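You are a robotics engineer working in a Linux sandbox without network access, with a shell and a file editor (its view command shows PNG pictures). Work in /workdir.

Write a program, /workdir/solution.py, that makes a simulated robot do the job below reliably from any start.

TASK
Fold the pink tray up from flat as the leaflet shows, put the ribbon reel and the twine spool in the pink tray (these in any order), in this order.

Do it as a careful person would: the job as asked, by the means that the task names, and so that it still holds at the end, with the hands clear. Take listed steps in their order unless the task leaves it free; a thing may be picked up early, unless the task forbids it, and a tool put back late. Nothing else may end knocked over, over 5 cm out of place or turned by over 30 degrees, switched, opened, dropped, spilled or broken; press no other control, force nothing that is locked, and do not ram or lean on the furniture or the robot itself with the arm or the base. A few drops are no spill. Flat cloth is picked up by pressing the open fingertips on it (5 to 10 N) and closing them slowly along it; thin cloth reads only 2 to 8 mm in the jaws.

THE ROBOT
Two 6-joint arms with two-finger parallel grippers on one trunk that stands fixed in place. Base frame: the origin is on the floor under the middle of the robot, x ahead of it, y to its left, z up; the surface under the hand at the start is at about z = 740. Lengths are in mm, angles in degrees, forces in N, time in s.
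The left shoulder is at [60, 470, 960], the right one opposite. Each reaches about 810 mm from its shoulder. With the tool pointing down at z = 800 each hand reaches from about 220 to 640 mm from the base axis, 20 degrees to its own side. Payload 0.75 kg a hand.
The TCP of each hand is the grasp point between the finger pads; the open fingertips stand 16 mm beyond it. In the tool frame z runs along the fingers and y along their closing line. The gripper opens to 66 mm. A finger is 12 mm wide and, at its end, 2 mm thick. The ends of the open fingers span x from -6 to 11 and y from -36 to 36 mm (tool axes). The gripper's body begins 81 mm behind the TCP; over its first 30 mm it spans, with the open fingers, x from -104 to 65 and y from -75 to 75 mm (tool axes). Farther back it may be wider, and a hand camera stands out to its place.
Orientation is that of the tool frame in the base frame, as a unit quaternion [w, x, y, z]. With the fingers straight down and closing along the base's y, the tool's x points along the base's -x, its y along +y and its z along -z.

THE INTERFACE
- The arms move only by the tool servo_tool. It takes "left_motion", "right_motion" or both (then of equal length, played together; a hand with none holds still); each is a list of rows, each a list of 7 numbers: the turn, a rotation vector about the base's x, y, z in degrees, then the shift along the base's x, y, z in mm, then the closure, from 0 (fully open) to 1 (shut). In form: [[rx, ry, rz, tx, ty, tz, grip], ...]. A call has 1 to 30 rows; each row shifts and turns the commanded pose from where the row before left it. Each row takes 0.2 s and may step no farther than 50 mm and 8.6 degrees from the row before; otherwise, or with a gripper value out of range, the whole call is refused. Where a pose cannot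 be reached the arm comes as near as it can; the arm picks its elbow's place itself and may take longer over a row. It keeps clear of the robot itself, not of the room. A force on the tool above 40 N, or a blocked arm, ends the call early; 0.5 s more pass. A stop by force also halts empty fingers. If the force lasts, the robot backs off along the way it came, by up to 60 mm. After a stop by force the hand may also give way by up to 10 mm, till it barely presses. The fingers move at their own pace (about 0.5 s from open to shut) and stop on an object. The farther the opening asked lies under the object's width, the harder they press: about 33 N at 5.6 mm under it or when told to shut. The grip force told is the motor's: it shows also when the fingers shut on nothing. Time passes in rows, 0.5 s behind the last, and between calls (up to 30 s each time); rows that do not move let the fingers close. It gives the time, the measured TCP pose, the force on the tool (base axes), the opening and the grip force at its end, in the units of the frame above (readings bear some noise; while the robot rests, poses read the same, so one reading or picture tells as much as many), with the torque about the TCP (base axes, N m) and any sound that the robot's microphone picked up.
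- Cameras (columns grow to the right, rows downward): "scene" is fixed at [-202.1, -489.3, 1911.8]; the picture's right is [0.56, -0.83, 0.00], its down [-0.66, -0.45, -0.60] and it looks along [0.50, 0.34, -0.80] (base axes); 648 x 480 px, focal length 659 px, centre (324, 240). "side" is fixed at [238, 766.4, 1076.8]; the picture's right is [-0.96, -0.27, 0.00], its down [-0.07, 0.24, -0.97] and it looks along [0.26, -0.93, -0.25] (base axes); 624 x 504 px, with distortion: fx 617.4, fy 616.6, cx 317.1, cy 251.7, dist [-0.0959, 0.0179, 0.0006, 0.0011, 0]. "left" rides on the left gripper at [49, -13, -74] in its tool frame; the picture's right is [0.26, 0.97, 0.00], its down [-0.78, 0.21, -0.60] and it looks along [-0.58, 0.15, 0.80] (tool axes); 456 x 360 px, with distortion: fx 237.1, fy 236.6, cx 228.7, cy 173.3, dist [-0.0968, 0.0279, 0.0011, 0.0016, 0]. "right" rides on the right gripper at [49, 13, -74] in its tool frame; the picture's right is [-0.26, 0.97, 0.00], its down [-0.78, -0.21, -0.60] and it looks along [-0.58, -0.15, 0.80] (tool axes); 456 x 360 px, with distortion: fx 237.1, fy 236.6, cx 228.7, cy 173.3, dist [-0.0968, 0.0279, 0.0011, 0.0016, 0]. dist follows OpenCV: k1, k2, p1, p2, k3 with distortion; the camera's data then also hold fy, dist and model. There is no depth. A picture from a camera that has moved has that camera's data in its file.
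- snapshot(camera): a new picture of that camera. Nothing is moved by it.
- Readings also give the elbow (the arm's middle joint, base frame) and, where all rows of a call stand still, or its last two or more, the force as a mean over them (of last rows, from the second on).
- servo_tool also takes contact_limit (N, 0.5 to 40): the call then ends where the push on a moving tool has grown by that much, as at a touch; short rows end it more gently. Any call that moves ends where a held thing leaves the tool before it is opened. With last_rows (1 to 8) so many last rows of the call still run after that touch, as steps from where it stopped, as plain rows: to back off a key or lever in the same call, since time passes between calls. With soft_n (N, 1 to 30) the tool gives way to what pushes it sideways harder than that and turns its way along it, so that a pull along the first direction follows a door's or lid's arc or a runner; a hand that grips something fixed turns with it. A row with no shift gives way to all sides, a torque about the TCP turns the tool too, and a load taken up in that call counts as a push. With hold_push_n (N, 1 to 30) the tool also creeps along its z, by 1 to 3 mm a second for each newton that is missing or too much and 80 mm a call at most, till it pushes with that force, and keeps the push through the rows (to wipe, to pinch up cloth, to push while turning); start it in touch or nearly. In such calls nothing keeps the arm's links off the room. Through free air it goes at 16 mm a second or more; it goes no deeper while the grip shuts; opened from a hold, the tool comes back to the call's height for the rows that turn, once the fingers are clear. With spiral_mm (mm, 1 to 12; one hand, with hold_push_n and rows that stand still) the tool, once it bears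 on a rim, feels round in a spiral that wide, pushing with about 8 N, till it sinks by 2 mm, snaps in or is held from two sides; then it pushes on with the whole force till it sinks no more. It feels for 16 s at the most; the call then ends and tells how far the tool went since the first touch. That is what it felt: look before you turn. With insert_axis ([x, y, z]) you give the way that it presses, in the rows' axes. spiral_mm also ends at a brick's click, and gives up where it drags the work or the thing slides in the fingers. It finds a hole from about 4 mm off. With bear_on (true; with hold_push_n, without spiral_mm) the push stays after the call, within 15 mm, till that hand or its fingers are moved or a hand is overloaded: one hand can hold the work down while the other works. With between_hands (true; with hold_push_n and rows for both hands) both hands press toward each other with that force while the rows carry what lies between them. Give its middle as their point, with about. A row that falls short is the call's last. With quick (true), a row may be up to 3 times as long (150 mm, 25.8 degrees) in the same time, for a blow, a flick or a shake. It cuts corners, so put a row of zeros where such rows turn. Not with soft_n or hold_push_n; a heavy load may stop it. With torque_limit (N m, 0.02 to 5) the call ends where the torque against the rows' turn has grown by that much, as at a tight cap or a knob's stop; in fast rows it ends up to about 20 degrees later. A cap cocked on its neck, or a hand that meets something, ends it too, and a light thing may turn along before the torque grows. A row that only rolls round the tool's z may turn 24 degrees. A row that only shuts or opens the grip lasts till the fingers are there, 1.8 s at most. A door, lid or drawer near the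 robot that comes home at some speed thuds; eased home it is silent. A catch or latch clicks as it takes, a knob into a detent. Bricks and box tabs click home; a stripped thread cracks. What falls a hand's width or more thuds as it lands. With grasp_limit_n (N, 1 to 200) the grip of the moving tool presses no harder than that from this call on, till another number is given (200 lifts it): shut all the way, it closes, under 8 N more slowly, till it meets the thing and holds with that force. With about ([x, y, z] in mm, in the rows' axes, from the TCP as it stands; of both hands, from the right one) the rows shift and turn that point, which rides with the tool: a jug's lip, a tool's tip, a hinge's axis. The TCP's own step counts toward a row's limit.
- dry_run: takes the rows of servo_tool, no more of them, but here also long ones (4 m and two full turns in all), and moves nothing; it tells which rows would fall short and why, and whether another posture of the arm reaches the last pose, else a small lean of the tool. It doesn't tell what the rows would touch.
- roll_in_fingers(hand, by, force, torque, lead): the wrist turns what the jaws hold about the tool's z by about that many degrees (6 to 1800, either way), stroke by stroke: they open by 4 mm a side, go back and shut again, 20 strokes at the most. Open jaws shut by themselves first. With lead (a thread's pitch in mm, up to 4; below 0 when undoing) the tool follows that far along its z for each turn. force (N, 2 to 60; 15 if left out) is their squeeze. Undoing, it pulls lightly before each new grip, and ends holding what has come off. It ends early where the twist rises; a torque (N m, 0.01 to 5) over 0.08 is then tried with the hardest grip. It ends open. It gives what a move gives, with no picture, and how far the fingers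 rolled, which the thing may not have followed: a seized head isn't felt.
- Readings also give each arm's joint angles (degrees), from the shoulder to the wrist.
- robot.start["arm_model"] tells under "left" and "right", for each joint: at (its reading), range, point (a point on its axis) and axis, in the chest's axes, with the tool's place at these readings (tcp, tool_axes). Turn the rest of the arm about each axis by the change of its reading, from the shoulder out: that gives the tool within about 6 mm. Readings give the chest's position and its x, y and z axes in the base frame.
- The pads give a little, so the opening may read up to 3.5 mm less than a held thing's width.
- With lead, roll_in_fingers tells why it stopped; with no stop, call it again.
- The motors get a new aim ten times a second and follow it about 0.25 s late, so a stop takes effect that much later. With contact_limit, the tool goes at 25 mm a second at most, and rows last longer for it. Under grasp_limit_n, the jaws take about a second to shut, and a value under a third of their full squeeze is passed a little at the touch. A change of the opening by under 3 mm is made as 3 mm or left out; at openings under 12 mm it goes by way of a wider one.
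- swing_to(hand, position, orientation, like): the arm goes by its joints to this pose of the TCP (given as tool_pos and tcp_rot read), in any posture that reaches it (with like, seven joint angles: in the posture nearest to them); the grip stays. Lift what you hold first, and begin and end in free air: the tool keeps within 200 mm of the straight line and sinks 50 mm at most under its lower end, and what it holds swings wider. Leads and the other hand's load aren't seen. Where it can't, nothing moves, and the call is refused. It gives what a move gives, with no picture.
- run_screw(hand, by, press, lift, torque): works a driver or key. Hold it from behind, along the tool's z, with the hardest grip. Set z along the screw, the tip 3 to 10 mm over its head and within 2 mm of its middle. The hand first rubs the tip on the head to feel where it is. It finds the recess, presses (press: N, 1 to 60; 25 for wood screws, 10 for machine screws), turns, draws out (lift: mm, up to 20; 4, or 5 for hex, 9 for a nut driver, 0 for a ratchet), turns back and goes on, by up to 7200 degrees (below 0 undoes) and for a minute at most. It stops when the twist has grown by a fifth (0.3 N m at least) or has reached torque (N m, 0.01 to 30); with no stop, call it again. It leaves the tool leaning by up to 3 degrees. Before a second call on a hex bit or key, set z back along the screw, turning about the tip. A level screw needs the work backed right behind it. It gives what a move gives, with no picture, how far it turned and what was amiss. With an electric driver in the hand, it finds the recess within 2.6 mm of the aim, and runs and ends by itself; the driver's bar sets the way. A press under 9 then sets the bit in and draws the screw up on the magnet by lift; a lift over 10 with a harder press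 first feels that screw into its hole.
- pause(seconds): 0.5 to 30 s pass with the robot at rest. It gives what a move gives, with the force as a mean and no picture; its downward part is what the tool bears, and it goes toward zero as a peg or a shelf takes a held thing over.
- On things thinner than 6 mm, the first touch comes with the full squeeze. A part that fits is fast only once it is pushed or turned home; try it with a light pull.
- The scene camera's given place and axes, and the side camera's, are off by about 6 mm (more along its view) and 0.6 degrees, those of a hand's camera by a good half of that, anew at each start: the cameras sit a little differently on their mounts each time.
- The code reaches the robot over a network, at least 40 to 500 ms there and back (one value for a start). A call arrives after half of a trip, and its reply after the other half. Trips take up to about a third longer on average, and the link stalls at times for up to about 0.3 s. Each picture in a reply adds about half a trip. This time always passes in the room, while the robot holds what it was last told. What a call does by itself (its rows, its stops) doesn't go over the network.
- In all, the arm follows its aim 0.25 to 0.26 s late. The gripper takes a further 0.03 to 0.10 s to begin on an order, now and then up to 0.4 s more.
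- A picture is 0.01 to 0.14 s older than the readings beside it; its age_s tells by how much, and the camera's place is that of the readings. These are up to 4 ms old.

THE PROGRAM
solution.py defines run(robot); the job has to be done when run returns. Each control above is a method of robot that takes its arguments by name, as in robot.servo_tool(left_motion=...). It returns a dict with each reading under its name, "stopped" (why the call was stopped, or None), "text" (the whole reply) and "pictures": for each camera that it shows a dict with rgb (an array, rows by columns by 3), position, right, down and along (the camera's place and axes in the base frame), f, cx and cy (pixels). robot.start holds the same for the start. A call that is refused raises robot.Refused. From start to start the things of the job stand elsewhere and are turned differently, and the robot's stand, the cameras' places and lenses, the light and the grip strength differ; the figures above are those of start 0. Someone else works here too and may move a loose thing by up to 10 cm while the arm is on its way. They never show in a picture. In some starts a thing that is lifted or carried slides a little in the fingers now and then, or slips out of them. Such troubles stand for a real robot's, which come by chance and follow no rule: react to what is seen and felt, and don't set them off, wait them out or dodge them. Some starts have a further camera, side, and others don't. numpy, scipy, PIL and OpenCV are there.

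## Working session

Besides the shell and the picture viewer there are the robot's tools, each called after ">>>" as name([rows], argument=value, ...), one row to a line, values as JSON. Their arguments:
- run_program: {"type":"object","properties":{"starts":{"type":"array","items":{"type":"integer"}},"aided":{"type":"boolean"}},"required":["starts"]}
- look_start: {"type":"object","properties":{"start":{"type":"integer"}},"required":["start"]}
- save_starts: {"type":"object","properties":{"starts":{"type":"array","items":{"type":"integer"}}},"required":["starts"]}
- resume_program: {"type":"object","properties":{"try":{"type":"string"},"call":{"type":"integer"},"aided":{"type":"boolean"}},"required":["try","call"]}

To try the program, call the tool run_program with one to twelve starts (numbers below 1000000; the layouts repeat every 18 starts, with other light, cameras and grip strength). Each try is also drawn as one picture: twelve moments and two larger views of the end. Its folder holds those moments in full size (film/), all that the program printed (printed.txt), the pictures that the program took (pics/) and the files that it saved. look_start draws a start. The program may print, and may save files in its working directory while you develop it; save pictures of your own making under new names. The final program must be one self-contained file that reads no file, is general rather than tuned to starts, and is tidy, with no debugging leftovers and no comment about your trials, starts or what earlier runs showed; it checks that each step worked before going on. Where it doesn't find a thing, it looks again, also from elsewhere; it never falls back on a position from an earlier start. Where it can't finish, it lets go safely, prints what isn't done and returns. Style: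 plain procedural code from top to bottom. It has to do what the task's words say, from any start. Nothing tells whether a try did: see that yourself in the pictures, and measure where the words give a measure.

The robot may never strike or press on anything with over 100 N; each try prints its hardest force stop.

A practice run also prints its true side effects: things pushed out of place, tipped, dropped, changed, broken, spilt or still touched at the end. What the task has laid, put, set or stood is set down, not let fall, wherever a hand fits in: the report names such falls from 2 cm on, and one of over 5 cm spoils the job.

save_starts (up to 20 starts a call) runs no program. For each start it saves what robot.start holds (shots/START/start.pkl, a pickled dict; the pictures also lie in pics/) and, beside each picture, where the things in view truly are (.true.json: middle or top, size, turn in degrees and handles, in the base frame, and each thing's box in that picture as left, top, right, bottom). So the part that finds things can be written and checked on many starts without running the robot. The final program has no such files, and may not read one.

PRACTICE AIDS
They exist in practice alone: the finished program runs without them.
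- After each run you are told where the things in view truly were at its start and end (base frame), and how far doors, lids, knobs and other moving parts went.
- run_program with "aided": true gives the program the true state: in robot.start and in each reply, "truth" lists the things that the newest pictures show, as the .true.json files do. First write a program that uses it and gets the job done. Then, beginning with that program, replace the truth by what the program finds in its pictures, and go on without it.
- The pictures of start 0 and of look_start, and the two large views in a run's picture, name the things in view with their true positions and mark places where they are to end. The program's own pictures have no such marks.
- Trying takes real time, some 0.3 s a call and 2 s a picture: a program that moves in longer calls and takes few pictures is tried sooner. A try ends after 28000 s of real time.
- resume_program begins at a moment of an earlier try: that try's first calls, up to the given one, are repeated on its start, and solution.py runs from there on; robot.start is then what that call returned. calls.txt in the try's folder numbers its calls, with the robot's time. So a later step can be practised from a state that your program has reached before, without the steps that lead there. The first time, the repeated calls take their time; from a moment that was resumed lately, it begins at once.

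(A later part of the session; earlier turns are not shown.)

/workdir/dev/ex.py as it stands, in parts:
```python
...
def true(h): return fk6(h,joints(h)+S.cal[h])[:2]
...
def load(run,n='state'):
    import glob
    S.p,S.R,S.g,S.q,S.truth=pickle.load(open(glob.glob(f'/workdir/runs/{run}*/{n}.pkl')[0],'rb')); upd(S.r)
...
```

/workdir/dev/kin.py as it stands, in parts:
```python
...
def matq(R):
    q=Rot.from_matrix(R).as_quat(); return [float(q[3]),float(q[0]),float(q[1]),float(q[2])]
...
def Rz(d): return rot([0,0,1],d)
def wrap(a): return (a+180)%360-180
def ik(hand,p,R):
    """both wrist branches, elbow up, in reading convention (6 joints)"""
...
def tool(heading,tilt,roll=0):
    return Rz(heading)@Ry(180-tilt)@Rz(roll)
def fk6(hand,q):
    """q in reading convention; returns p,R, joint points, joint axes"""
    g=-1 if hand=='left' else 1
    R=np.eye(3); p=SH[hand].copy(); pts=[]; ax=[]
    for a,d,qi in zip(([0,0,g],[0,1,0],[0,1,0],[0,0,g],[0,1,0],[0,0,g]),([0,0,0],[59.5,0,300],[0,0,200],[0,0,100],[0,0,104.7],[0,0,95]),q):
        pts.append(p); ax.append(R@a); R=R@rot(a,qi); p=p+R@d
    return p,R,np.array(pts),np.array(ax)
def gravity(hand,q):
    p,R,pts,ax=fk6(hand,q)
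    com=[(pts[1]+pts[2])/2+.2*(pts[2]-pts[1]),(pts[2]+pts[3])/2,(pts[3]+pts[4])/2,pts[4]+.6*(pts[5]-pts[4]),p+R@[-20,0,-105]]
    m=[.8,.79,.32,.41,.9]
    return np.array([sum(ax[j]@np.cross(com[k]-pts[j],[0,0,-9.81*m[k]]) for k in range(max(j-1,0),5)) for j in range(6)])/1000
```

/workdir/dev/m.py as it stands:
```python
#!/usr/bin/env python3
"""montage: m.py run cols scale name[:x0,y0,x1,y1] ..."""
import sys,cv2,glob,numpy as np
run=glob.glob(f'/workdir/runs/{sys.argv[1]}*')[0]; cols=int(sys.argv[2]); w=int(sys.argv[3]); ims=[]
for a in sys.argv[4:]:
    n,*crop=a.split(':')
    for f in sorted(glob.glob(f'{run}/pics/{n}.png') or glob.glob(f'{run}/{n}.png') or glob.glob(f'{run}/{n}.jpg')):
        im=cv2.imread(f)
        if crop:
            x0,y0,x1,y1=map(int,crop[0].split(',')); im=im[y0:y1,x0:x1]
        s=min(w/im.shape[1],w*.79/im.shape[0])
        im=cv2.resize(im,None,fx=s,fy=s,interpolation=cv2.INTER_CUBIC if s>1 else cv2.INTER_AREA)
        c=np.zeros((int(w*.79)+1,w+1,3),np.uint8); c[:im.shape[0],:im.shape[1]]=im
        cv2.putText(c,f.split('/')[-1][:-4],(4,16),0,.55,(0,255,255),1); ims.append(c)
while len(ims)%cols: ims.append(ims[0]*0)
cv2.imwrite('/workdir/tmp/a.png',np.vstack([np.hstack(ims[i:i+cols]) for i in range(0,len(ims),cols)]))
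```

View /workdir/start0/pics/000_scene.png

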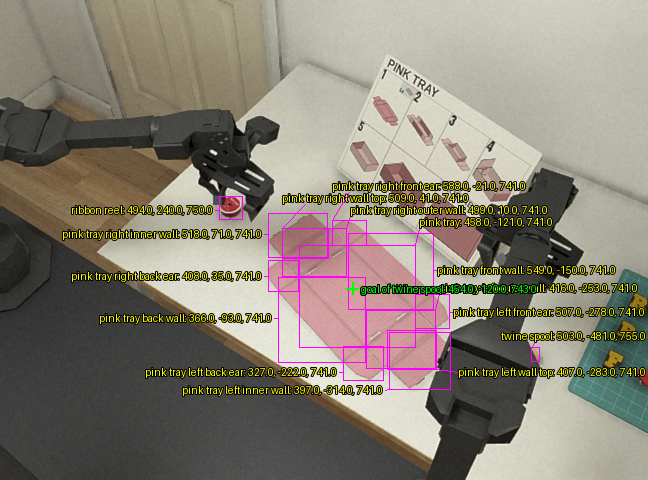

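View /workdir/tmp/leaf.png

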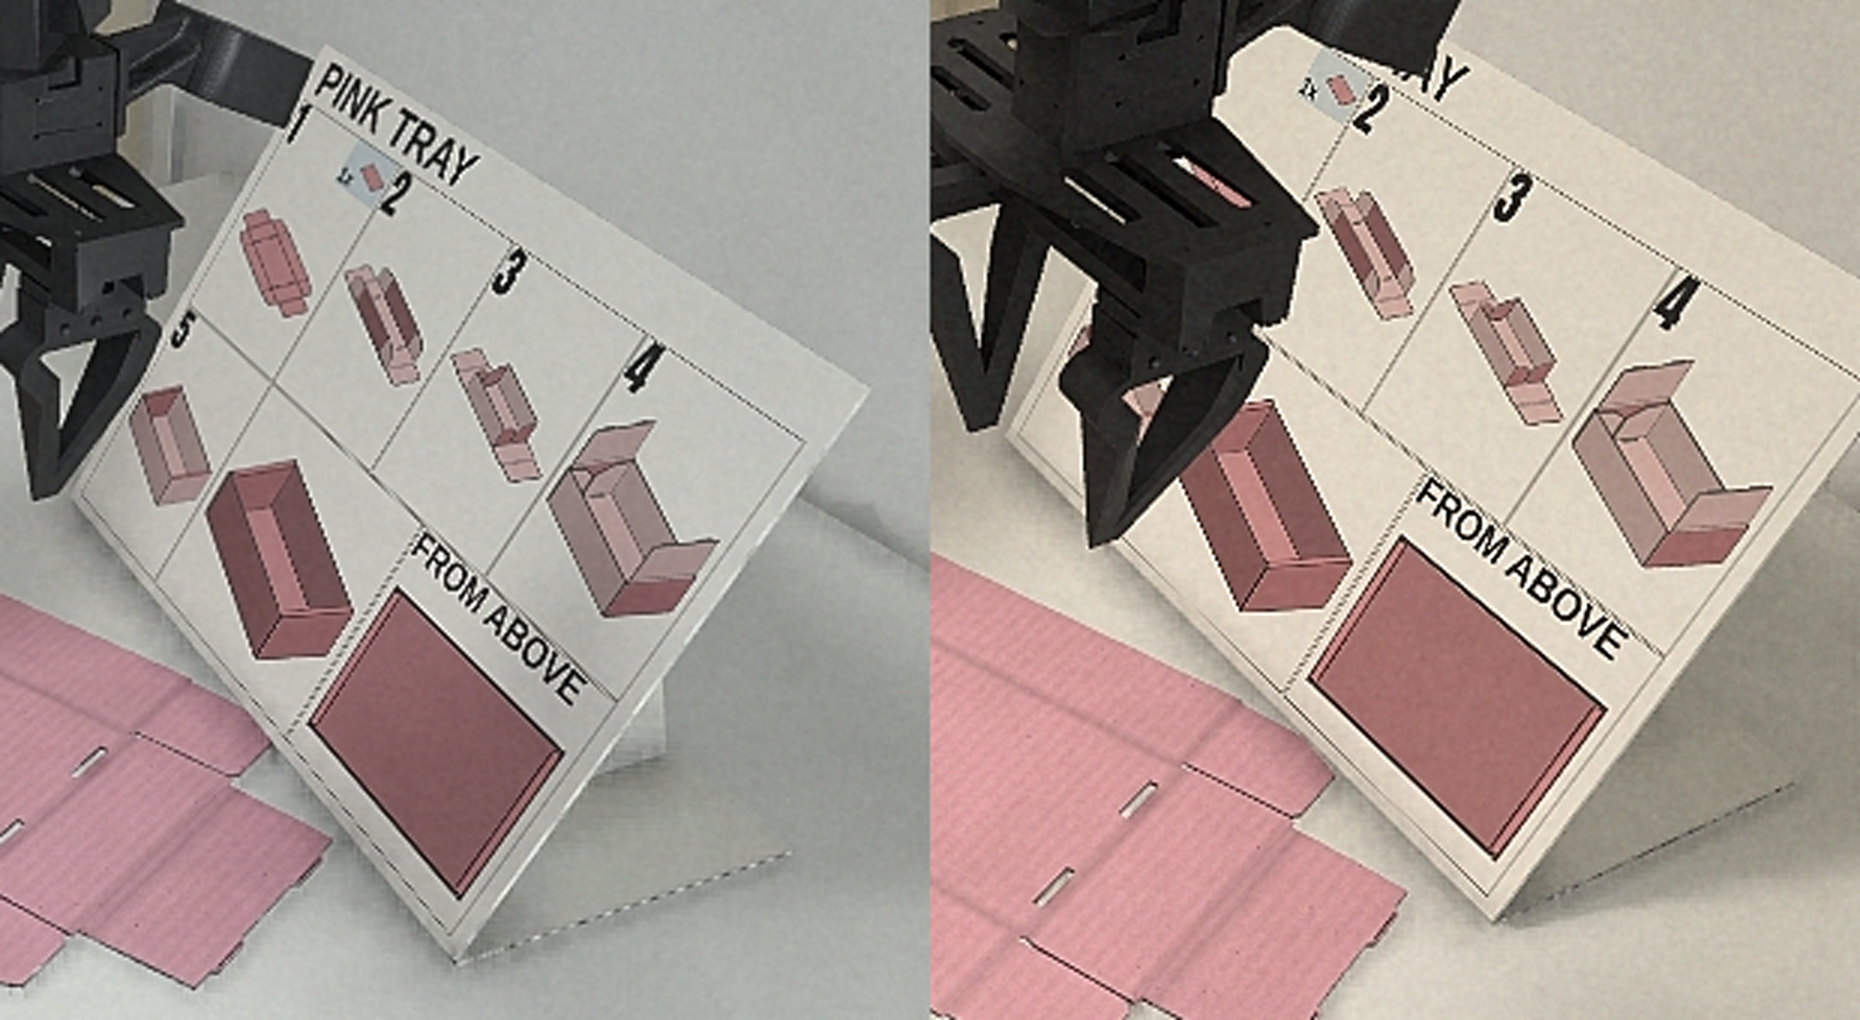

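```bash
cd /workdir; python3 -c "
import json
d=json.load(open('shots/9/pics/000_scene.true.json'))
for t in d['things']: print(t)
"; ls runs/009_start9 runs/009_start9/*/; cat runs/009_start9/printed.txt
```

```text
{'name': 'pink tray', 'centre': [352.0, 71.0, 741.0], 'size': [216.0, 133.0, 3.0], 'yaw': -97.0, 'tilt': 0, 'foot_top_z': [740.0, 743.0], 'box': [265, 255, 355, 333]}
{'name': 'ribbon reel', 'centre': [463.0, 372.0, 750.0], 'size': [52.0, 52.0, 20.0], 'yaw': -128.0, 'tilt': 0, 'foot_top_z': [740.0, 760.0], 'box': [250, 203, 268, 220]}
{'name': 'pink tray inside', 'top': [356.0, 70.0, 743.0], 'size': [172.0, 106.0], 'yaw': -97.0}
{'name': 'twine spool', 'centre': [458.0, -329.0, 755.0], 'size': [40.0, 40.0, 30.0], 'yaw': 75.0, 'tilt': 0, 'foot_top_z': [740.0, 770.0], 'box': [449, 341, 465, 361]}
{'name': 'pink tray right inner wall', 'centre': [326.0, -129.0, 741.0], 'handles': [[323.0, -150.0, 741.0]], 'moves': 'turns', 'axis': [-0.99, 0.13, 0.0], 'pivot': [330.0, -101.0, 741.0], 'now': 0.0, 'shut_open': [90.0, 0.0], 'box': [335, 321, 382, 364]}
{'name': 'pink tray right wall top', 'centre': [330.0, -97.0, 741.0], 'moves': 'turns', 'axis': [-0.99, 0.13, 0.0], 'pivot': [330.0, -94.0, 741.0], 'now': 0.0, 'shut_open': [90.0, 0.0], 'box': [333, 319, 371, 349]}
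{'name': 'pink tray right outer wall', 'centre': [334.0, -65.0, 741.0], 'moves': 'turns', 'axis': [-0.99, 0.13, 0.0], 'pivot': [338.0, -36.0, 741.0], 'now': 0.0, 'shut_open': [90.0, 0.0], 'box': [317, 304, 371, 348]}
{'name': 'pink tray right back ear', 'centre': [428.0, -75.0, 741.0], 'handles': [[421.0, -99.0, 741.0]], 'moves': 'turns', 'axis': [-0.99, 0.13, 0.0], 'pivot': [434.0, -46.0, 741.0], 'now': 0.0, 'shut_open': [90.0, 0.0], 'box': [355, 292, 381, 317]}
{'name': 'pink tray right front ear', 'centre': [241.0, -50.0, 741.0], 'handles': [[242.0, -75.0, 741.0]], 'moves': 'turns', 'axis': [-0.99, 0.13, 0.0], 'pivot': [243.0, -21.0, 741.0], 'now': 0.0, 'shut_open': [90.0, 0.0], 'box': [300, 333, 330, 358]}
{'name': 'pink tray left outer wall', 'centre': [370.0, 207.0, 741.0], 'moves': 'turns', 'axis': [0.99, -0.13, 0.0], 'pivot': [366.0, 178.0, 741.0], 'now': 0.0, 'shut_open': [90.0, 0.0], 'box': [252, 242, 302, 281]}
{'name': 'pink tray left front ear', 'centre': [276.0, 217.0, 741.0], 'handles': [[283.0, 241.0, 741.0]], 'moves': 'turns', 'axis': [0.99, -0.13, 0.0], 'pivot': [270.0, 187.0, 741.0], 'now': 0.0, 'shut_open': [90.0, 0.0], 'box': [240, 269, 265, 292]}
{'name': 'pink tray front wall', 'centre': [257.0, 83.0, 741.0], 'moves': 'turns', 'axis': [0.13, 0.99, 0.0], 'pivot': [286.0, 80.0, 741.0], 'now': 0.0, 'shut_open': [90.0, 0.0], 'box': [249, 281, 316, 345]}
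{'name': 'pink tray back wall', 'centre': [447.0, 59.0, 741.0], 'moves': 'turns', 'axis': [-0.13, -0.99, 0.0], 'pivot': [418.0, 62.0, 741.0], 'now': 0.0, 'shut_open': [90.0, 0.0], 'box': [303, 245, 370, 303]}
{'name': 'pink tray left wall top', 'centre': [374.0, 239.0, 741.0], 'moves': 'turns', 'axis': [0.99, -0.13, 0.0], 'pivot': [374.0, 236.0, 741.0], 'now': 0.0, 'shut_open': [90.0, 0.0], 'box': [252, 242, 288, 267]}
{'name': 'pink tray left inner wall', 'centre': [378.0, 271.0, 741.0], 'handles': [[381.0, 291.0, 741.0]], 'moves': 'turns', 'axis': [0.99, -0.13, 0.0], 'pivot': [374.0, 243.0, 741.0], 'now': 0.0, 'shut_open': [90.0, 0.0], 'box': [240, 231, 287, 266]}
{'name': 'pink tray left back ear', 'centre': [463.0, 192.0, 741.0], 'handles': [[462.0, 217.0, 741.0]], 'moves': 'turns', 'axis': [0.99, -0.13, 0.0], 'pivot': [461.0, 162.0, 741.0], 'now': 0.0, 'shut_open': [90.0, 0.0], 'box': [291, 235, 318, 255]}
runs/009_start9:
calls.txt
film
film.png
pics
printed.txt
snap001_right.pkl
snap002_right.pkl
snap003_right.pkl
snap004_right.pkl
snap005_right.pkl
snap006_right.pkl
solution.py
state.pkl

runs/009_start9/film/:
00_0s.png
01_5s.png
02_11s.png
03_17s.png
04_22s.png
05_27s.png
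06_38s.png
07_44s.png
08_49s.png
09_54s.png
10_60s.png
11_62s.png

runs/009_start9/pics/:
000_left.json
000_left.png
000_right.json
000_right.png
000_scene.json
000_scene.png
000_side.json
000_side.png
027_right.json
027_right.png
029_right.json
029_right.png
048_right.json
048_right.png
051_right.json
051_right.png
067_right.json
067_right.png
070_right.json
070_right.png
swing left [ 47.  29.  98.   3.  49. -32.] [ 46.  30.  97.   6.  52. -30.]
landed t=9.5 tray 352,71,741 y-97 t0 |l tip[-2.2 61.5 5.7] e[-2.2 1.4 7.9] r[0.1 0.4 0. ] F[-8. 5. 25.] g0.0
swing right [ 49.  25. 107.   9.  40.  49.] [ 51.  26. 107.   2.  40.  52.]
landed t=18.7 tray 353,70,741 y-97 t0 |r tip[-3.5 -236.3 3.4] e[-2.3 -1.9 -2.9] r[0.6 0.2 0.2] F[-1. -0. 7.] g66.0
in t=19.6 tray 353,70,741 y-97 t0 |r tip[-3.8 -236.4 3.4] e[-2.6 -6. -4. ] r[0.8 0.4 0.1] F[-3. -7. 5.] g66.0
in t=20.5 tray 353,70,741 y-97 t0 |r tip[-3.1 -236.4 3.8] e[-1.7 -9.8 -5. ] r[1.3 0.8 0.3] F[-5. -10. 8.] g66.0
in t=21.4 tray 353,70,741 y-97 t0 |r tip[-2.1 -231.1 4.1] e[-0.8 -8.5 -5.6] r[1.2 0.7 0.1] F[-3. -6. 3.] g66.0
in t=22.3 tray 353,70,741 y-97 t0 |r tip[-2.2 -231.1 3.7] e[-0.7 -12.4 -7.2] r[1.6 1. 0.5] F[-3. -11. 4.] g66.0
in t=23.2 tray 353,70,741 y-97 t0 |r tip[-1.9 -230.5 3.8] e[-0.2 -15.6 -8.5] r[2.1 1.3 0.8] F[-4. -13. 4.] g66.0
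in t=24.1 tray 353,70,741 y-97 t0 |r tip[-1.6 -230.3 3.5] e[0.4 -19.3 -10.1] r[2.7 1.6 0.9] F[-6. -17. 9.] g66.0
up t=25.9 tray 353,70,741 y-97 t0 Ri=2 Ro=3 Rt=2 |r tip[-2.1 -229.6 13.1] e[-0.2 -20.3 -22.9] r[3.4 1.7 0.9] F[1. -7. -6.] g66.0
up t=27.4 tray 353,70,741 y-97 t0 Ri=7 Ro=3 Rt=7 |r tip[-2.5 -227.9 24.4] e[-0.4 -22.4 -23.9] r[3.9 1.9 1.1] F[-1. -9. -5.] g66.0
back t=28.5 tray 353,70,741 y-97 t0 
 |l tip[-2.8 61.2 5.4] e[-1.6 0.3 7.6] r[0.2 0.2 -0. ] F[-8. 7. 23.] g0.0
 |r tip[-5.9 -247.6 35.1] e[-4.4 -3. -11.7] r[1.4 0.9 0.4] F[3. 6. -5.] g66.0
swing right [ 43.  20. 118.  37.  27.  20.] [ 46.  22. 118.  29.  26.  24.]
landed t=37.4 tray 353,70,741 y-97 t0 |r tip[-2.6 -237.3 3.4] e[-2.3 -3. -3. ] r[0.6 0.4 0.2] F[-3. -5. 8.] g65.7
in t=38.3 tray 353,70,741 y-97 t0 |r tip[-2.6 -236.8 3.4] e[-2.2 -6.4 -4.1] r[0.8 0.4 0.4] F[-4. -9. 8.] g66.0
in t=39.2 tray 353,70,741 y-97 t0 |r tip[-2.7 -237. 3.4] e[-2.1 -10.5 -5.3] r[1.1 0.6 0.7] F[-5. -10. 9.] g66.0
in t=40.1 tray 353,70,741 y-97 t0 |r tip[-1.4 -231.8 3.6] e[-0.9 -9.2 -6.1] r[1.1 0.5 0.6] F[-4. -8. 6.] g66.0
in t=41.0 tray 353,70,741 y-97 t0 |r tip[-1. -231.4 3.9] e[-0.2 -12.8 -6.9] r[1.4 0.7 0.9] F[-6. -12. 7.] g66.0
in t=41.9 tray 353,70,741 y-97 t0 |r tip[-0.9 -231.3 3.8] e[0.1 -16.5 -8.2] r[1.8 0.9 1.3] F[-8. -18. 12.] g66.0
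up t=43.6 tray 353,70,741 y-97 t0 Ri=2 Ro=3 Rt=3 |r tip[-1.1 -230. 14.5] e[0.1 -16.9 -19.9] r[2.5 1.3 1.5] F[3. -6. -5.] g66.0
up t=45.2 tray 353,70,741 y-97 t0 Ri=7 Ro=3 Rt=7 |r tip[-0.7 -228.1 24.8] e[0.6 -18.9 -21.7] r[2.7 1.6 1.6] F[0. -8. -5.] g66.0
back t=46.3 tray 353,70,741 y-97 t0 
 |l tip[-2.5 61. 5.4] e[-1.3 0.1 7.6] r[0.1 0.1 0.1] F[-7. 5. 23.] g0.0
 |r tip[-5.6 -249.6 33.4] e[-5.2 -1. -12.3] r[1.1 1. 0.2] F[4. 7. -3.] g66.0
swing right [ 37.  19. 127.  83.  28. -30.] [ 40.  21. 127.  76.  26. -27.]
landed t=54.4 tray 354,70,741 y-97 t0 |r tip[-4.1 -238.2 3.9] e[-3.8 -3.8 -4.7] r[0.8 0.4 0.3] F[-3. -4. 6.] g65.7
in t=55.3 tray 354,70,741 y-97 t0 |r tip[-2.6 -237.2 4.8] e[-2.1 -6.6 -4.9] r[0.9 0.4 0.7] F[-3. -4. 2.] g66.0
in t=56.1 tray 354,70,741 y-97 t0 |r tip[-3.2 -232.1 5.9] e[-2.8 -5.5 -4.8] r[0.9 0.5 0.4] F[-3. -4. 2.] g66.0
in t=57.0 tray 354,70,741 y-97 t0 |r tip[-3.2 -231.2 5.3] e[-2.5 -8.5 -6.5] r[1.2 0.7 0.8] F[-5. -9. 5.] g66.0
in t=57.9 tray 354,70,741 y-97 t0 |r tip[-2.3 -230.9 5.6] e[-1.4 -12.1 -7.2] r[1.4 0.6 1.2] F[-6. -15. 8.] g66.0
up t=59.7 tray 354,70,741 y-97 t0 Ri=1 Ro=1 Rt=1 |r tip[-4.8 -225.4 20.3] e[-3.9 -8.3 -14.7] r[1.7 1.1 1. ] F[-0. -0. -5.] g66.0
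up t=61.2 tray 354,70,741 y-97 t0 Ri=1 Ro=1 Rt=1 |r tip[-3.9 -221. 32.5] e[-3.2 -8.1 -14.4] r[1.7 0.9 0.7] F[1. -1. -6.] g66.0
back t=62.4 tray 354,70,741 y-97 t0 Ri=1 Ro=1 Rt=1
 |l tip[-2.6 60.2 5.8] e[-0.5 -0.6 8. ] r[-0. -0.1 0.1] F[-6. 5. 22.] g0.0
 |r tip[-3.7 -253.3 37.8] e[-3. -0.7 -9. ] r[1.1 0.7 0.9] F[3. 5. -4.] g66.0
```

```bash
cd /workdir; python3 dev/m.py 009 2 800 '000_scene' '000_side' 'film/04*' 'film/07*'
```

```text
(no output)
```

View /workdir/tmp/a.png

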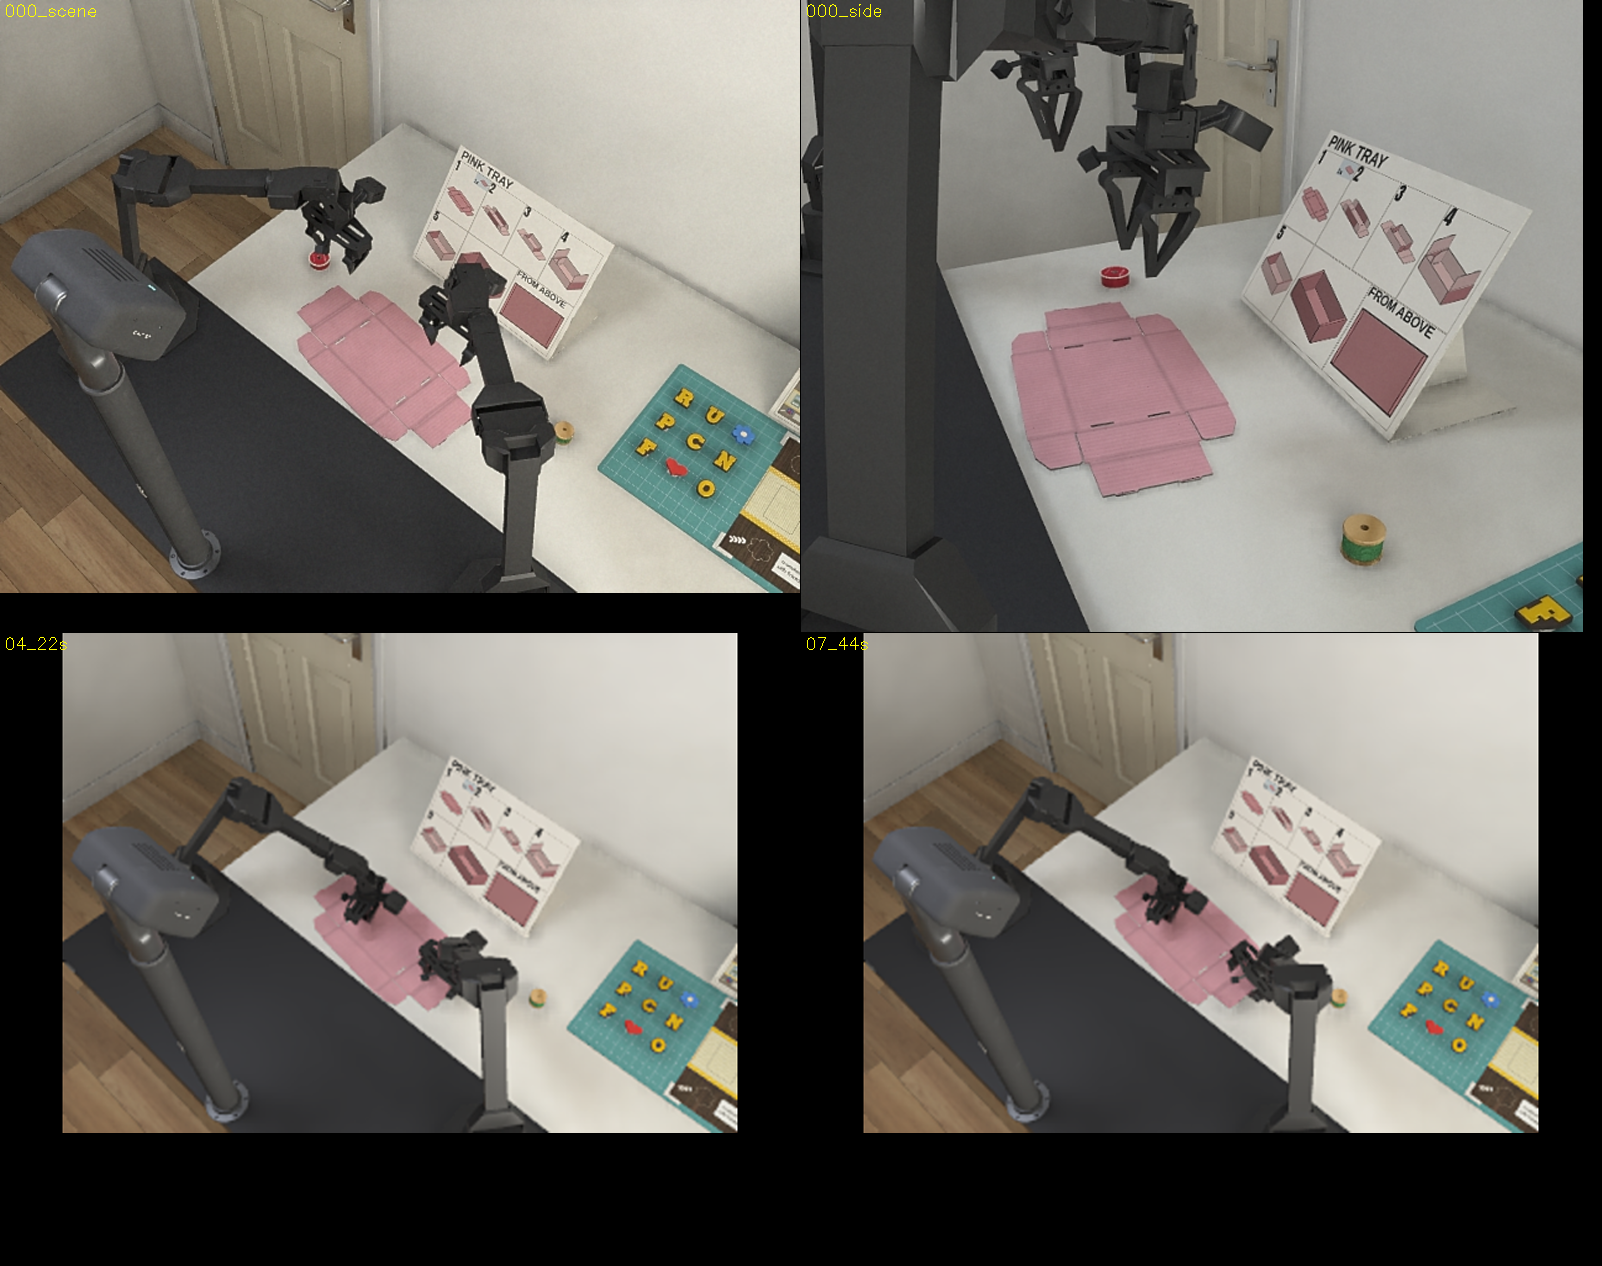

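```bash
cd /workdir; cat > solution.py <<'EOF'
import sys; sys.path.insert(0,'/workdir/dev')
from kin import *
import pickle
def run(robot):
    rng=np.random.default_rng(1); H=('left','right'); P={}; log=[]
    for h in H:
        s=1 if h=='left' else -1
        P[h]=(np.array([330,s*220,900.]),tool(-s*40,0))
        r=robot.swing_to(hand=h,position=list(P[h][0]),orientation=matq(P[h][1]))
    def rec(r): log.append(({h:P[h] for h in H},{k:v for k,v in r.items() if k not in('pictures','truth')}))
    rec(r)
    for i in range(24):
        T={}
        for h in H:
            s=1 if h=='left' else -1
            T[h]=(np.array([rng.uniform(290,400),s*rng.uniform(150,300),rng.uniform(830,900)]),tool(-s*rng.uniform(0,90),rng.uniform(-5,20),0)@Rz(rng.uniform(-60,60)))
        for frac in (.8,.5,1.):
            rows={}; n=1; d={}
            for h in H:
                d[h]=np.r_[np.degrees(Rot.from_matrix(T[h][1]@P[h][1].T).as_rotvec()),T[h][0]-P[h][0]]*frac
                n=max(n,int(np.ceil(max(np.linalg.norm(d[h][:3])/7,np.linalg.norm(d[h][3:])/25))))
            for h in H:
                rows[h+'_motion']=[[float(x) for x in d[h]/n]+[0.]]*n
                P[h]=(P[h][0]+d[h][3:],Rot.from_rotvec(np.radians(d[h][:3])).as_matrix()@P[h][1])
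            r=robot.servo_tool(**rows); rec(r)
            if r['stopped']: print(i,r['stopped'])
        if i%8==0: r=robot.pause(seconds=3); rec(r)
    pickle.dump(log,open('log.pkl','wb'))
EOF
```

```text
(no output)
```

>>> run_program(starts=[9,12,3])

```text
start 9: the program ran to its end; ended at 117 s after 77 calls; force stops 0; side effects: none; picture: runs/010_start9/film.png
truly, at the start (base frame, mm): pink tray middle [352.0, 71.0, 741.0], turned -97.0 degrees; ribbon reel middle [463.0, 372.0, 750.0], turned -128.0 degrees; pink tray inside top [356.0, 70.0, 743.0], turned -97.0 degrees; twine spool middle [458.0, -329.0, 755.0], turned 75.0 degrees; pink tray right inner wall middle [326.0, -129.0, 741.0], turned to 0.0 degrees (shut 90.0, open 0.0); pink tray right wall top middle [330.0, -97.0, 741.0], turned to 0.0 degrees (shut 90.0, open 0.0); pink tray right outer wall middle [334.0, -65.0, 741.0], turned to 0.0 degrees (shut 90.0, open 0.0); pink tray right back ear middle [428.0, -75.0, 741.0], turned to 0.0 degrees (shut 90.0, open 0.0); pink tray right front ear middle [241.0, -50.0, 741.0], turned to 0.0 degrees (shut 90.0, open 0.0); pink tray left outer wall middle [370.0, 207.0, 741.0], turned to 0.0 degrees (shut 90.0, open 0.0); pink tray left front ear middle [276.0, 217.0, 741.0], turned to 0.0 degrees (shut 90.0, open 0.0); pink tray front wall middle [257.0, 83.0, 741.0], turned to 0.0 degrees (shut 90.0, open 0.0); pink tray back wall middle [447.0, 59.0, 741.0], turned to 0.0 degrees (shut 90.0, open 0.0); pink tray left wall top middle [374.0, 239.0, 741.0], turned to 0.0 degrees (shut 90.0, open 0.0); pink tray left inner wall middle [378.0, 271.0, 741.0], turned to 0.0 degrees (shut 90.0, open 0.0); pink tray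 left back ear middle [463.0, 192.0, 741.0], turned to 0.0 degrees (shut 90.0, open 0.0)
truly, at the end (base frame, mm): pink tray middle [352.0, 71.0, 741.0], turned -97.0 degrees; ribbon reel middle [463.0, 372.0, 750.0], turned -128.0 degrees; pink tray inside top [356.0, 70.0, 743.0], turned -97.0 degrees; twine spool middle [458.0, -329.0, 755.0], turned 75.0 degrees; pink tray left wall top middle [374.0, 239.0, 741.0], turned to 0.0 degrees (shut 90.0, open 0.0); pink tray left inner wall middle [378.0, 271.0, 741.0], turned to 0.0 degrees (shut 90.0, open 0.0); pink tray left outer wall middle [370.0, 207.0, 741.0], turned to 0.0 degrees (shut 90.0, open 0.0); pink tray left back ear middle [463.0, 192.0, 741.0], turned to 0.0 degrees (shut 90.0, open 0.0); pink tray left front ear middle [276.0, 217.0, 741.0], turned to 0.0 degrees (shut 90.0, open 0.0); pink tray right inner wall middle [326.0, -129.0, 741.0], turned to 0.0 degrees (shut 90.0, open 0.0); pink tray right wall top middle [330.0, -97.0, 741.0], turned to 0.0 degrees (shut 90.0, open 0.0); pink tray right outer wall middle [334.0, -65.0, 741.0], turned to 0.0 degrees (shut 90.0, open 0.0); pink tray right back ear middle [428.0, -75.0, 741.0], turned to 0.0 degrees (shut 90.0, open 0.0); pink tray back wall middle [447.0, 59.0, 741.0], turned to 0.0 degrees (shut 90.0, open 0.0); pink tray front wall middle [257.0, 83.0, 741.0], turned to 0.0 degrees (shut 90.0, open 0.0); pink tray right front ear middle [241.0, -50.0, 741.0], turned to 0.0 degrees (shut 90.0, open 0.0)
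truly, parts that move: pink tray right inner wall turns from 90 (shut) to 0 (open) degrees: 0 at the start, 0 to 0 on the way, 0 at the end; pink tray right wall top turns from 90 (shut) to 0 (open) degrees: 0 at the start, 0 to 0 on the way, 0 at the end; pink tray right outer wall turns from 90 (shut) to 0 (open) degrees: 0 at the start, 0 to 0 on the way, 0 at the end; pink tray right back ear turns from 90 (shut) to 0 (open) degrees: 0 at the start, 0 to 0 on the way, 0 at the end; pink tray right front ear turns from 90 (shut) to 0 (open) degrees: 0 at the start, 0 to 0 on the way, 0 at the end; pink tray left outer wall turns from 90 (shut) to 0 (open) degrees: 0 at the start, 0 to 0 on the way, 0 at the end; pink tray left front ear turns from 90 (shut) to 0 (open) degrees: 0 at the start, 0 to 0 on the way, 0 at the end; pink tray front wall turns from 90 (shut) to 0 (open) degrees: 0 at the start, 0 to 0 on the way, 0 at the end

start 12: the program ran to its end; ended at 113 s after 77 calls; force stops 0; side effects: none; picture: runs/010_start12/film.png
truly, at the start (base frame, mm): pink tray middle [377.0, -37.0, 741.0], turned -88.0 degrees; ribbon reel middle [474.0, 338.0, 750.0], turned -85.0 degrees; pink tray inside top [381.0, -37.0, 743.0], turned -88.0 degrees; twine spool middle [550.0, -386.0, 755.0], turned 77.0 degrees; pink tray right inner wall middle [384.0, -239.0, 741.0], turned to 0.0 degrees (shut 90.0, open 0.0); pink tray right wall top middle [383.0, -207.0, 741.0], turned to 0.0 degrees (shut 90.0, open 0.0); pink tray right outer wall middle [382.0, -174.0, 741.0], turned to 0.0 degrees (shut 90.0, open 0.0); pink tray right back ear middle [476.0, -168.0, 741.0], turned to 0.0 degrees (shut 90.0, open 0.0); pink tray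 right front ear middle [287.0, -175.0, 741.0], turned to 0.0 degrees (shut 90.0, open 0.0); pink tray back wall middle [473.0, -34.0, 741.0], turned to 0.0 degrees (shut 90.0, open 0.0); pink tray left front ear middle [278.0, 94.0, 741.0], turned to 0.0 degrees (shut 90.0, open 0.0); pink tray front wall middle [281.0, -40.0, 741.0], turned to 0.0 degrees (shut 90.0, open 0.0); pink tray left outer wall middle [372.0, 100.0, 741.0], turned to 0.0 degrees (shut 90.0, open 0.0); pink tray left wall top middle [371.0, 133.0, 741.0], turned to 0.0 degrees (shut 90.0, open 0.0); pink tray left inner wall middle [370.0, 165.0, 741.0], turned to 0.0 degrees (shut 90.0, open 0.0); card tray leaflet middle [703.0, -66.0, 873.0], turned -104.0 degrees
truly, at the end (base frame, mm): pink tray middle [377.0, -37.0, 741.0], turned -88.0 degrees; ribbon reel middle [474.0, 338.0, 750.0], turned -85.0 degrees; pink tray inside top [381.0, -37.0, 743.0], turned -88.0 degrees; twine spool middle [550.0, -386.0, 755.0], turned 77.0 degrees; pink tray right inner wall middle [384.0, -239.0, 741.0], turned to 0.0 degrees (shut 90.0, open 0.0); pink tray right wall top middle [383.0, -207.0, 741.0], turned to 0.0 degrees (shut 90.0, open 0.0); pink tray right outer wall middle [382.0, -174.0, 741.0], turned to 0.0 degrees (shut 90.0, open 0.0); pink tray left inner wall middle [370.0, 165.0, 741.0], turned to 0.0 degrees (shut 90.0, open 0.0); pink tray right front ear middle [287.0, -175.0, 741.0], turned to 0.0 degrees (shut 90.0, open 0.0); pink tray left wall top middle [371.0, 133.0, 741.0], turned to 0.0 degrees (shut 90.0, open 0.0); pink tray right back ear middle [476.0, -168.0, 741.0], turned to 0.0 degrees (shut 90.0, open 0.0); pink tray left outer wall middle [372.0, 100.0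, 741.0], turned to 0.0 degrees (shut 90.0, open 0.0); pink tray left back ear middle [467.0, 101.0, 741.0], turned to 0.0 degrees (shut 90.0, open 0.0); pink tray left front ear middle [278.0, 94.0, 741.0], turned to 0.0 degrees (shut 90.0, open 0.0); pink tray front wall middle [281.0, -40.0, 741.0], turned to 0.0 degrees (shut 90.0, open 0.0); pink tray back wall middle [473.0, -34.0, 741.0], turned to 0.0 degrees (shut 90.0, open 0.0)
truly, parts that move: pink tray right inner wall turns from 90 (shut) to 0 (open) degrees: 0 at the start, 0 to 0 on the way, 0 at the end; pink tray right wall top turns from 90 (shut) to 0 (open) degrees: 0 at the start, 0 to 0 on the way, 0 at the end; pink tray right outer wall turns from 90 (shut) to 0 (open) degrees: 0 at the start, 0 to 0 on the way, 0 at the end; pink tray right back ear turns from 90 (shut) to 0 (open) degrees: 0 at the start, 0 to 0 on the way, 0 at the end; pink tray right front ear turns from 90 (shut) to 0 (open) degrees: 0 at the start, 0 to 0 on the way, 0 at the end; pink tray back wall turns from 90 (shut) to 0 (open) degrees: 0 at the start, 0 to 0 on the way, 0 at the end; pink tray left front ear turns from 90 (shut) to 0 (open) degrees: 0 at the start, 0 to 0 on the way, 0 at the end; pink tray front wall turns from 90 (shut) to 0 (open) degrees: 0 at the start, 0 to 0 on the way, 0 at the end

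start 3: the program ran to its end; ended at 110 s after 77 calls; force stops 0; side effects: none; picture: runs/010_start3/film.png
truly, at the start (base frame, mm): pink tray middle [402.0, -27.0, 742.0], turned -69.0 degrees; ribbon reel middle [446.0, 265.0, 750.0], turned -77.0 degrees; pink tray inside top [406.0, -26.0, 743.0], turned -69.0 degrees; twine spool middle [444.0, -412.0, 755.0], turned 85.0 degrees; pink tray left outer wall middle [352.0, 101.0, 742.0], turned to -0.0 degrees (shut 90.0, open 0.0); pink tray left wall top middle [341.0, 131.0, 741.0], turned to 0.0 degrees (shut 90.0, open 0.0); pink tray left inner wall middle [329.0, 161.0, 741.0], turned to 0.0 degrees (shut 90.0, open 0.0); pink tray left front ear middle [265.0, 65.0, 741.0], turned to -0.0 degrees (shut 90.0, open 0.0); pink tray left back ear middle [441.0, 132.0, 742.0], turned to 0.0 degrees (shut 90.0, open 0.0); pink tray right front ear middle [362.0, -187.0, 742.0], turned to 0.0 degrees (shut 90.0, open 0.0); pink tray right outer wall middle [451.0, -156.0, 742.0], turned to -0.0 degrees (shut 90.0, open 0.0); pink tray right wall top middle [463.0, -186.0, 741.0], turned to 0.0 degrees (shut 90.0, open 0.0); pink tray right inner wall middle [474.0, -215.0, 741.0], turned to 0.0 degrees (shut 90.0, open 0.0); pink tray front wall middle [313.0, -62.0, 742.0], turned to -0.0 degrees (shut 90.0, open 0.0); pink tray back wall middle [491.0, 7.0, 742.0], turned to -0.0 degrees (shut 90.0, open 0.0); pink tray right back ear middle [538.0, -119.0, 741.0], turned to -0.0 degrees (shut 90.0, open 0.0)
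truly, at the end (base frame, mm): pink tray middle [402.0, -27.0, 742.0], turned -69.0 degrees; ribbon reel middle [446.0, 265.0, 750.0], turned -77.0 degrees; pink tray inside top [406.0, -26.0, 743.0], turned -69.0 degrees; twine spool middle [444.0, -412.0, 755.0], turned 85.0 degrees; pink tray right front ear middle [362.0, -187.0, 742.0], turned to 0.0 degrees (shut 90.0, open 0.0); pink tray left inner wall middle [329.0, 161.0, 741.0], turned to 0.0 degrees (shut 90.0, open 0.0); pink tray right wall top middle [463.0, -186.0, 741.0], turned to 0.0 degrees (shut 90.0, open 0.0); pink tray right inner wall middle [474.0, -215.0, 741.0], turned to 0.0 degrees (shut 90.0, open 0.0); pink tray left wall top middle [341.0, 131.0, 741.0], turned to 0.0 degrees (shut 90.0, open 0.0); pink tray left back ear middle [441.0, 132.0, 742.0], turned to 0.0 degrees (shut 90.0, open 0.0); pink tray right outer wall middle [451.0, -156.0, 742.0], turned to -0.0 degrees (shut 90.0, open 0.0); pink tray left outer wall middle [352.0, 101.0, 742.0], turned to -0.0 degrees (shut 90.0, open 0.0); pink tray front wall middle [313.0, -62.0, 742.0], turned to -0.0 degrees (shut 90.0, open 0.0); pink tray left front ear middle [265.0, 65.0, 741.0], turned to -0.0 degrees (shut 90.0, open 0.0); pink tray right back ear middle [538.0, -119.0, 741.0], turned to -0.0 degrees (shut 90.0, open 0.0); pink tray back wall middle [491.0, 7.0, 742.0], turned to -0.0 degrees (shut 90.0, open 0.0)
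truly, parts that move: pink tray left outer wall turns from 90 (shut) to 0 (open) degrees: -0 at the start, -0 to -0 on the way, -0 at the end; pink tray left wall top turns from 90 (shut) to 0 (open) degrees: 0 at the start, 0 to 0 on the way, 0 at the end; pink tray left inner wall turns from 90 (shut) to 0 (open) degrees: 0 at the start, 0 to 0 on the way, 0 at the end; pink tray left front ear turns from 90 (shut) to 0 (open) degrees: -0 at the start, -0 to -0 on the way, -0 at the end; pink tray left back ear turns from 90 (shut) to 0 (open) degrees: 0 at the start, 0 to 0 on the way, 0 at the end; pink tray right front ear turns from 90 (shut) to 0 (open) degrees: 0 at the start, 0 to 0 on the way, 0 at the end; pink tray right outer wall turns from 90 (shut) to 0 (open) degrees: -0 at the start, -0 to -0 on the way, -0 at the end; pink tray right wall top turns from 90 (shut) to 0 (open) degrees: 0 at the start, 0 to 0 on the way, 0 at the end
```

```bash
cd /workdir; cat > tmp/fr.py <<'EOF'
import sys; sys.path.insert(0,'dev')
from kin import *
import pickle, matplotlib; matplotlib.use('Agg'); import matplotlib.pyplot as plt
EOF
python3 tmp/fr.py 2>&1 | tail -1
cat > tmp/fr.py <<'EOF'
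import sys; sys.path.insert(0,'dev')
from kin import *
import pickle,cv2
np.set_printoptions(precision=2,suppress=True,linewidth=200)
im=np.full((6*200,6*300,3),255,np.uint8); row=0
for st in (9,12,3):
  log=pickle.load(open(f'runs/010_start{st}/log.pkl','rb'))
  for h in ('left','right'):
    Q=np.array([np.delete(r[h+'_joint angles'],2) for P,r in log])
    C=np.array([min([q+wrap(s-q) for s in ik(h,*P[h])],key=lambda s:abs(s-q).sum()) for (P,r),q in zip(log,Q)])
    G=np.array([gravity(h,q) for q in Q]); E=Q-C; D=np.diff(Q,axis=0,prepend=Q[:1])
    fkerr=np.array([fk6(h,q)[0]-r[h+'_tool_pos'] for q,(P,r) in zip(Q,log)])
    print(st,h,'fk',fkerr.mean(0),fkerr.std(0))
    for j in range(6):
        m=abs(D[:,j])>.4; A=np.c_[G[m,j],np.ones(m.sum()),-np.sign(D[m,j])]
        x=np.linalg.lstsq(A,E[m,j],rcond=None)[0]; print('   ',j,m.sum(),x,'res',(A@x-E[m,j]).std().round(3),'G',G[:,j].min().round(2),G[:,j].max().round(2))
        for d,e in zip(D[:,j],E[:,j]): cv2.circle(im,(int(j*300+150+np.arcsinh(d)*30),int(row*200+100-e*40)),2,(0,0,200),-1)
        cv2.line(im,(j*300,row*200+100),(j*300+290,row*200+100),(0,0,0)); cv2.line(im,(j*300+150,row*200+20),(j*300+150,row*200+180),(0,0,0))
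    row+=1
cv2.imwrite('tmp/a.png',im)
EOF
python3 tmp/fr.py
```

```text
ModuleNotFoundError: No module named 'matplotlib'
9 left fk [-0.11  0.08  0.06] [0.25 0.25 0.23]
    0 57 [ 0.   -0.08  0.21] res 0.098 G 0.0 0.0
    1 50 [ 0.11 -0.37  0.57] res 0.183 G 5.56 10.07
    2 64 [-0.04  0.81  0.46] res 0.205 G 3.96 4.98
    3 51 [0.52 0.05 0.07] res 0.198 G -0.25 0.17
    4 61 [ 1.09 -0.06  0.07] res 0.198 G 0.0 0.42
    5 71 [ 1.6  -0.2   0.44] res 0.222 G -0.03 0.02
9 right fk [-0.02 -0.11  0.08] [0.26 0.23 0.28]
    0 49 [ 0.   -0.06  0.31] res 0.135 G 0.0 0.0
    1 52 [ 0.16 -0.57  0.57] res 0.099 G 5.77 9.85
    2 56 [ 0.18 -0.26  0.37] res 0.149 G 3.97 5.01
    3 54 [ 0.81 -0.08  0.09] res 0.179 G -0.34 0.24
    4 58 [ 0.54 -0.01  0.09] res 0.197 G 0.02 0.48
    5 70 [-2.63  0.02  0.47] res 0.252 G -0.04 0.03
12 left fk [-0.09  0.1   0.02] [0.24 0.23 0.21]
    0 55 [ 0.   -0.09  0.28] res 0.132 G 0.0 0.0
    1 53 [ 0.07 -0.03  0.53] res 0.187 G 5.56 10.04
    2 65 [ 0.16 -0.04  0.47] res 0.248 G 3.95 4.97
    3 47 [ 0.04 -0.01  0.11] res 0.243 G -0.25 0.17
    4 62 [0.16 0.06 0.14] res 0.234 G 0.0 0.42
    5 72 [ 5.24 -0.21  0.37] res 0.281 G -0.03 0.02
12 right fk [-0.12 -0.1   0.02] [0.21 0.25 0.24]
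    0 48 [ 0.   -0.11  0.32] res 0.173 G 0.0 0.0
    1 49 [ 0.22 -1.09  0.61] res 0.108 G 5.8 9.85
    2 56 [-0.04  0.71  0.46] res 0.2 G 3.96 5.01
    3 55 [1.08 0.06 0.16] res 0.234 G -0.34 0.23
    4 59 [ 0.82 -0.02  0.09] res 0.194 G 0.02 0.48
    5 69 [-3.8  -0.1   0.42] res 0.316 G -0.04 0.03
3 left fk [-0.09  0.08  0.08] [0.24 0.22 0.23]
    0 58 [ 0.   -0.12  0.32] res 0.134 G 0.0 0.0
    1 53 [ 0.1  -0.26  0.52] res 0.211 G 5.54 10.1
    2 62 [-0.2   1.53  0.52] res 0.242 G 3.96 4.97
    3 52 [0.14 0.04 0.07] res 0.188 G -0.25 0.17
    4 61 [ 0.88 -0.03  0.11] res 0.244 G 0.0 0.42
    5 70 [ 3.12 -0.22  0.43] res 0.231 G -0.03 0.02
3 right fk [-0.11 -0.04  0.07] [0.25 0.2  0.21]
    0 49 [ 0.   -0.04  0.25] res 0.144 G 0.0 0.0
    1 48 [ 0.18 -0.65  0.64] res 0.146 G 5.79 9.83
    2 58 [0.01 0.55 0.5 ] res 0.22 G 3.97 5.01
    3 53 [1.27 0.05 0.07] res 0.229 G -0.34 0.23
    4 59 [ 0.88 -0.11  0.09] res 0.193 G 0.02 0.48
    5 69 [-4.46 -0.06  0.43] res 0.342 G -0.04 0.03
```

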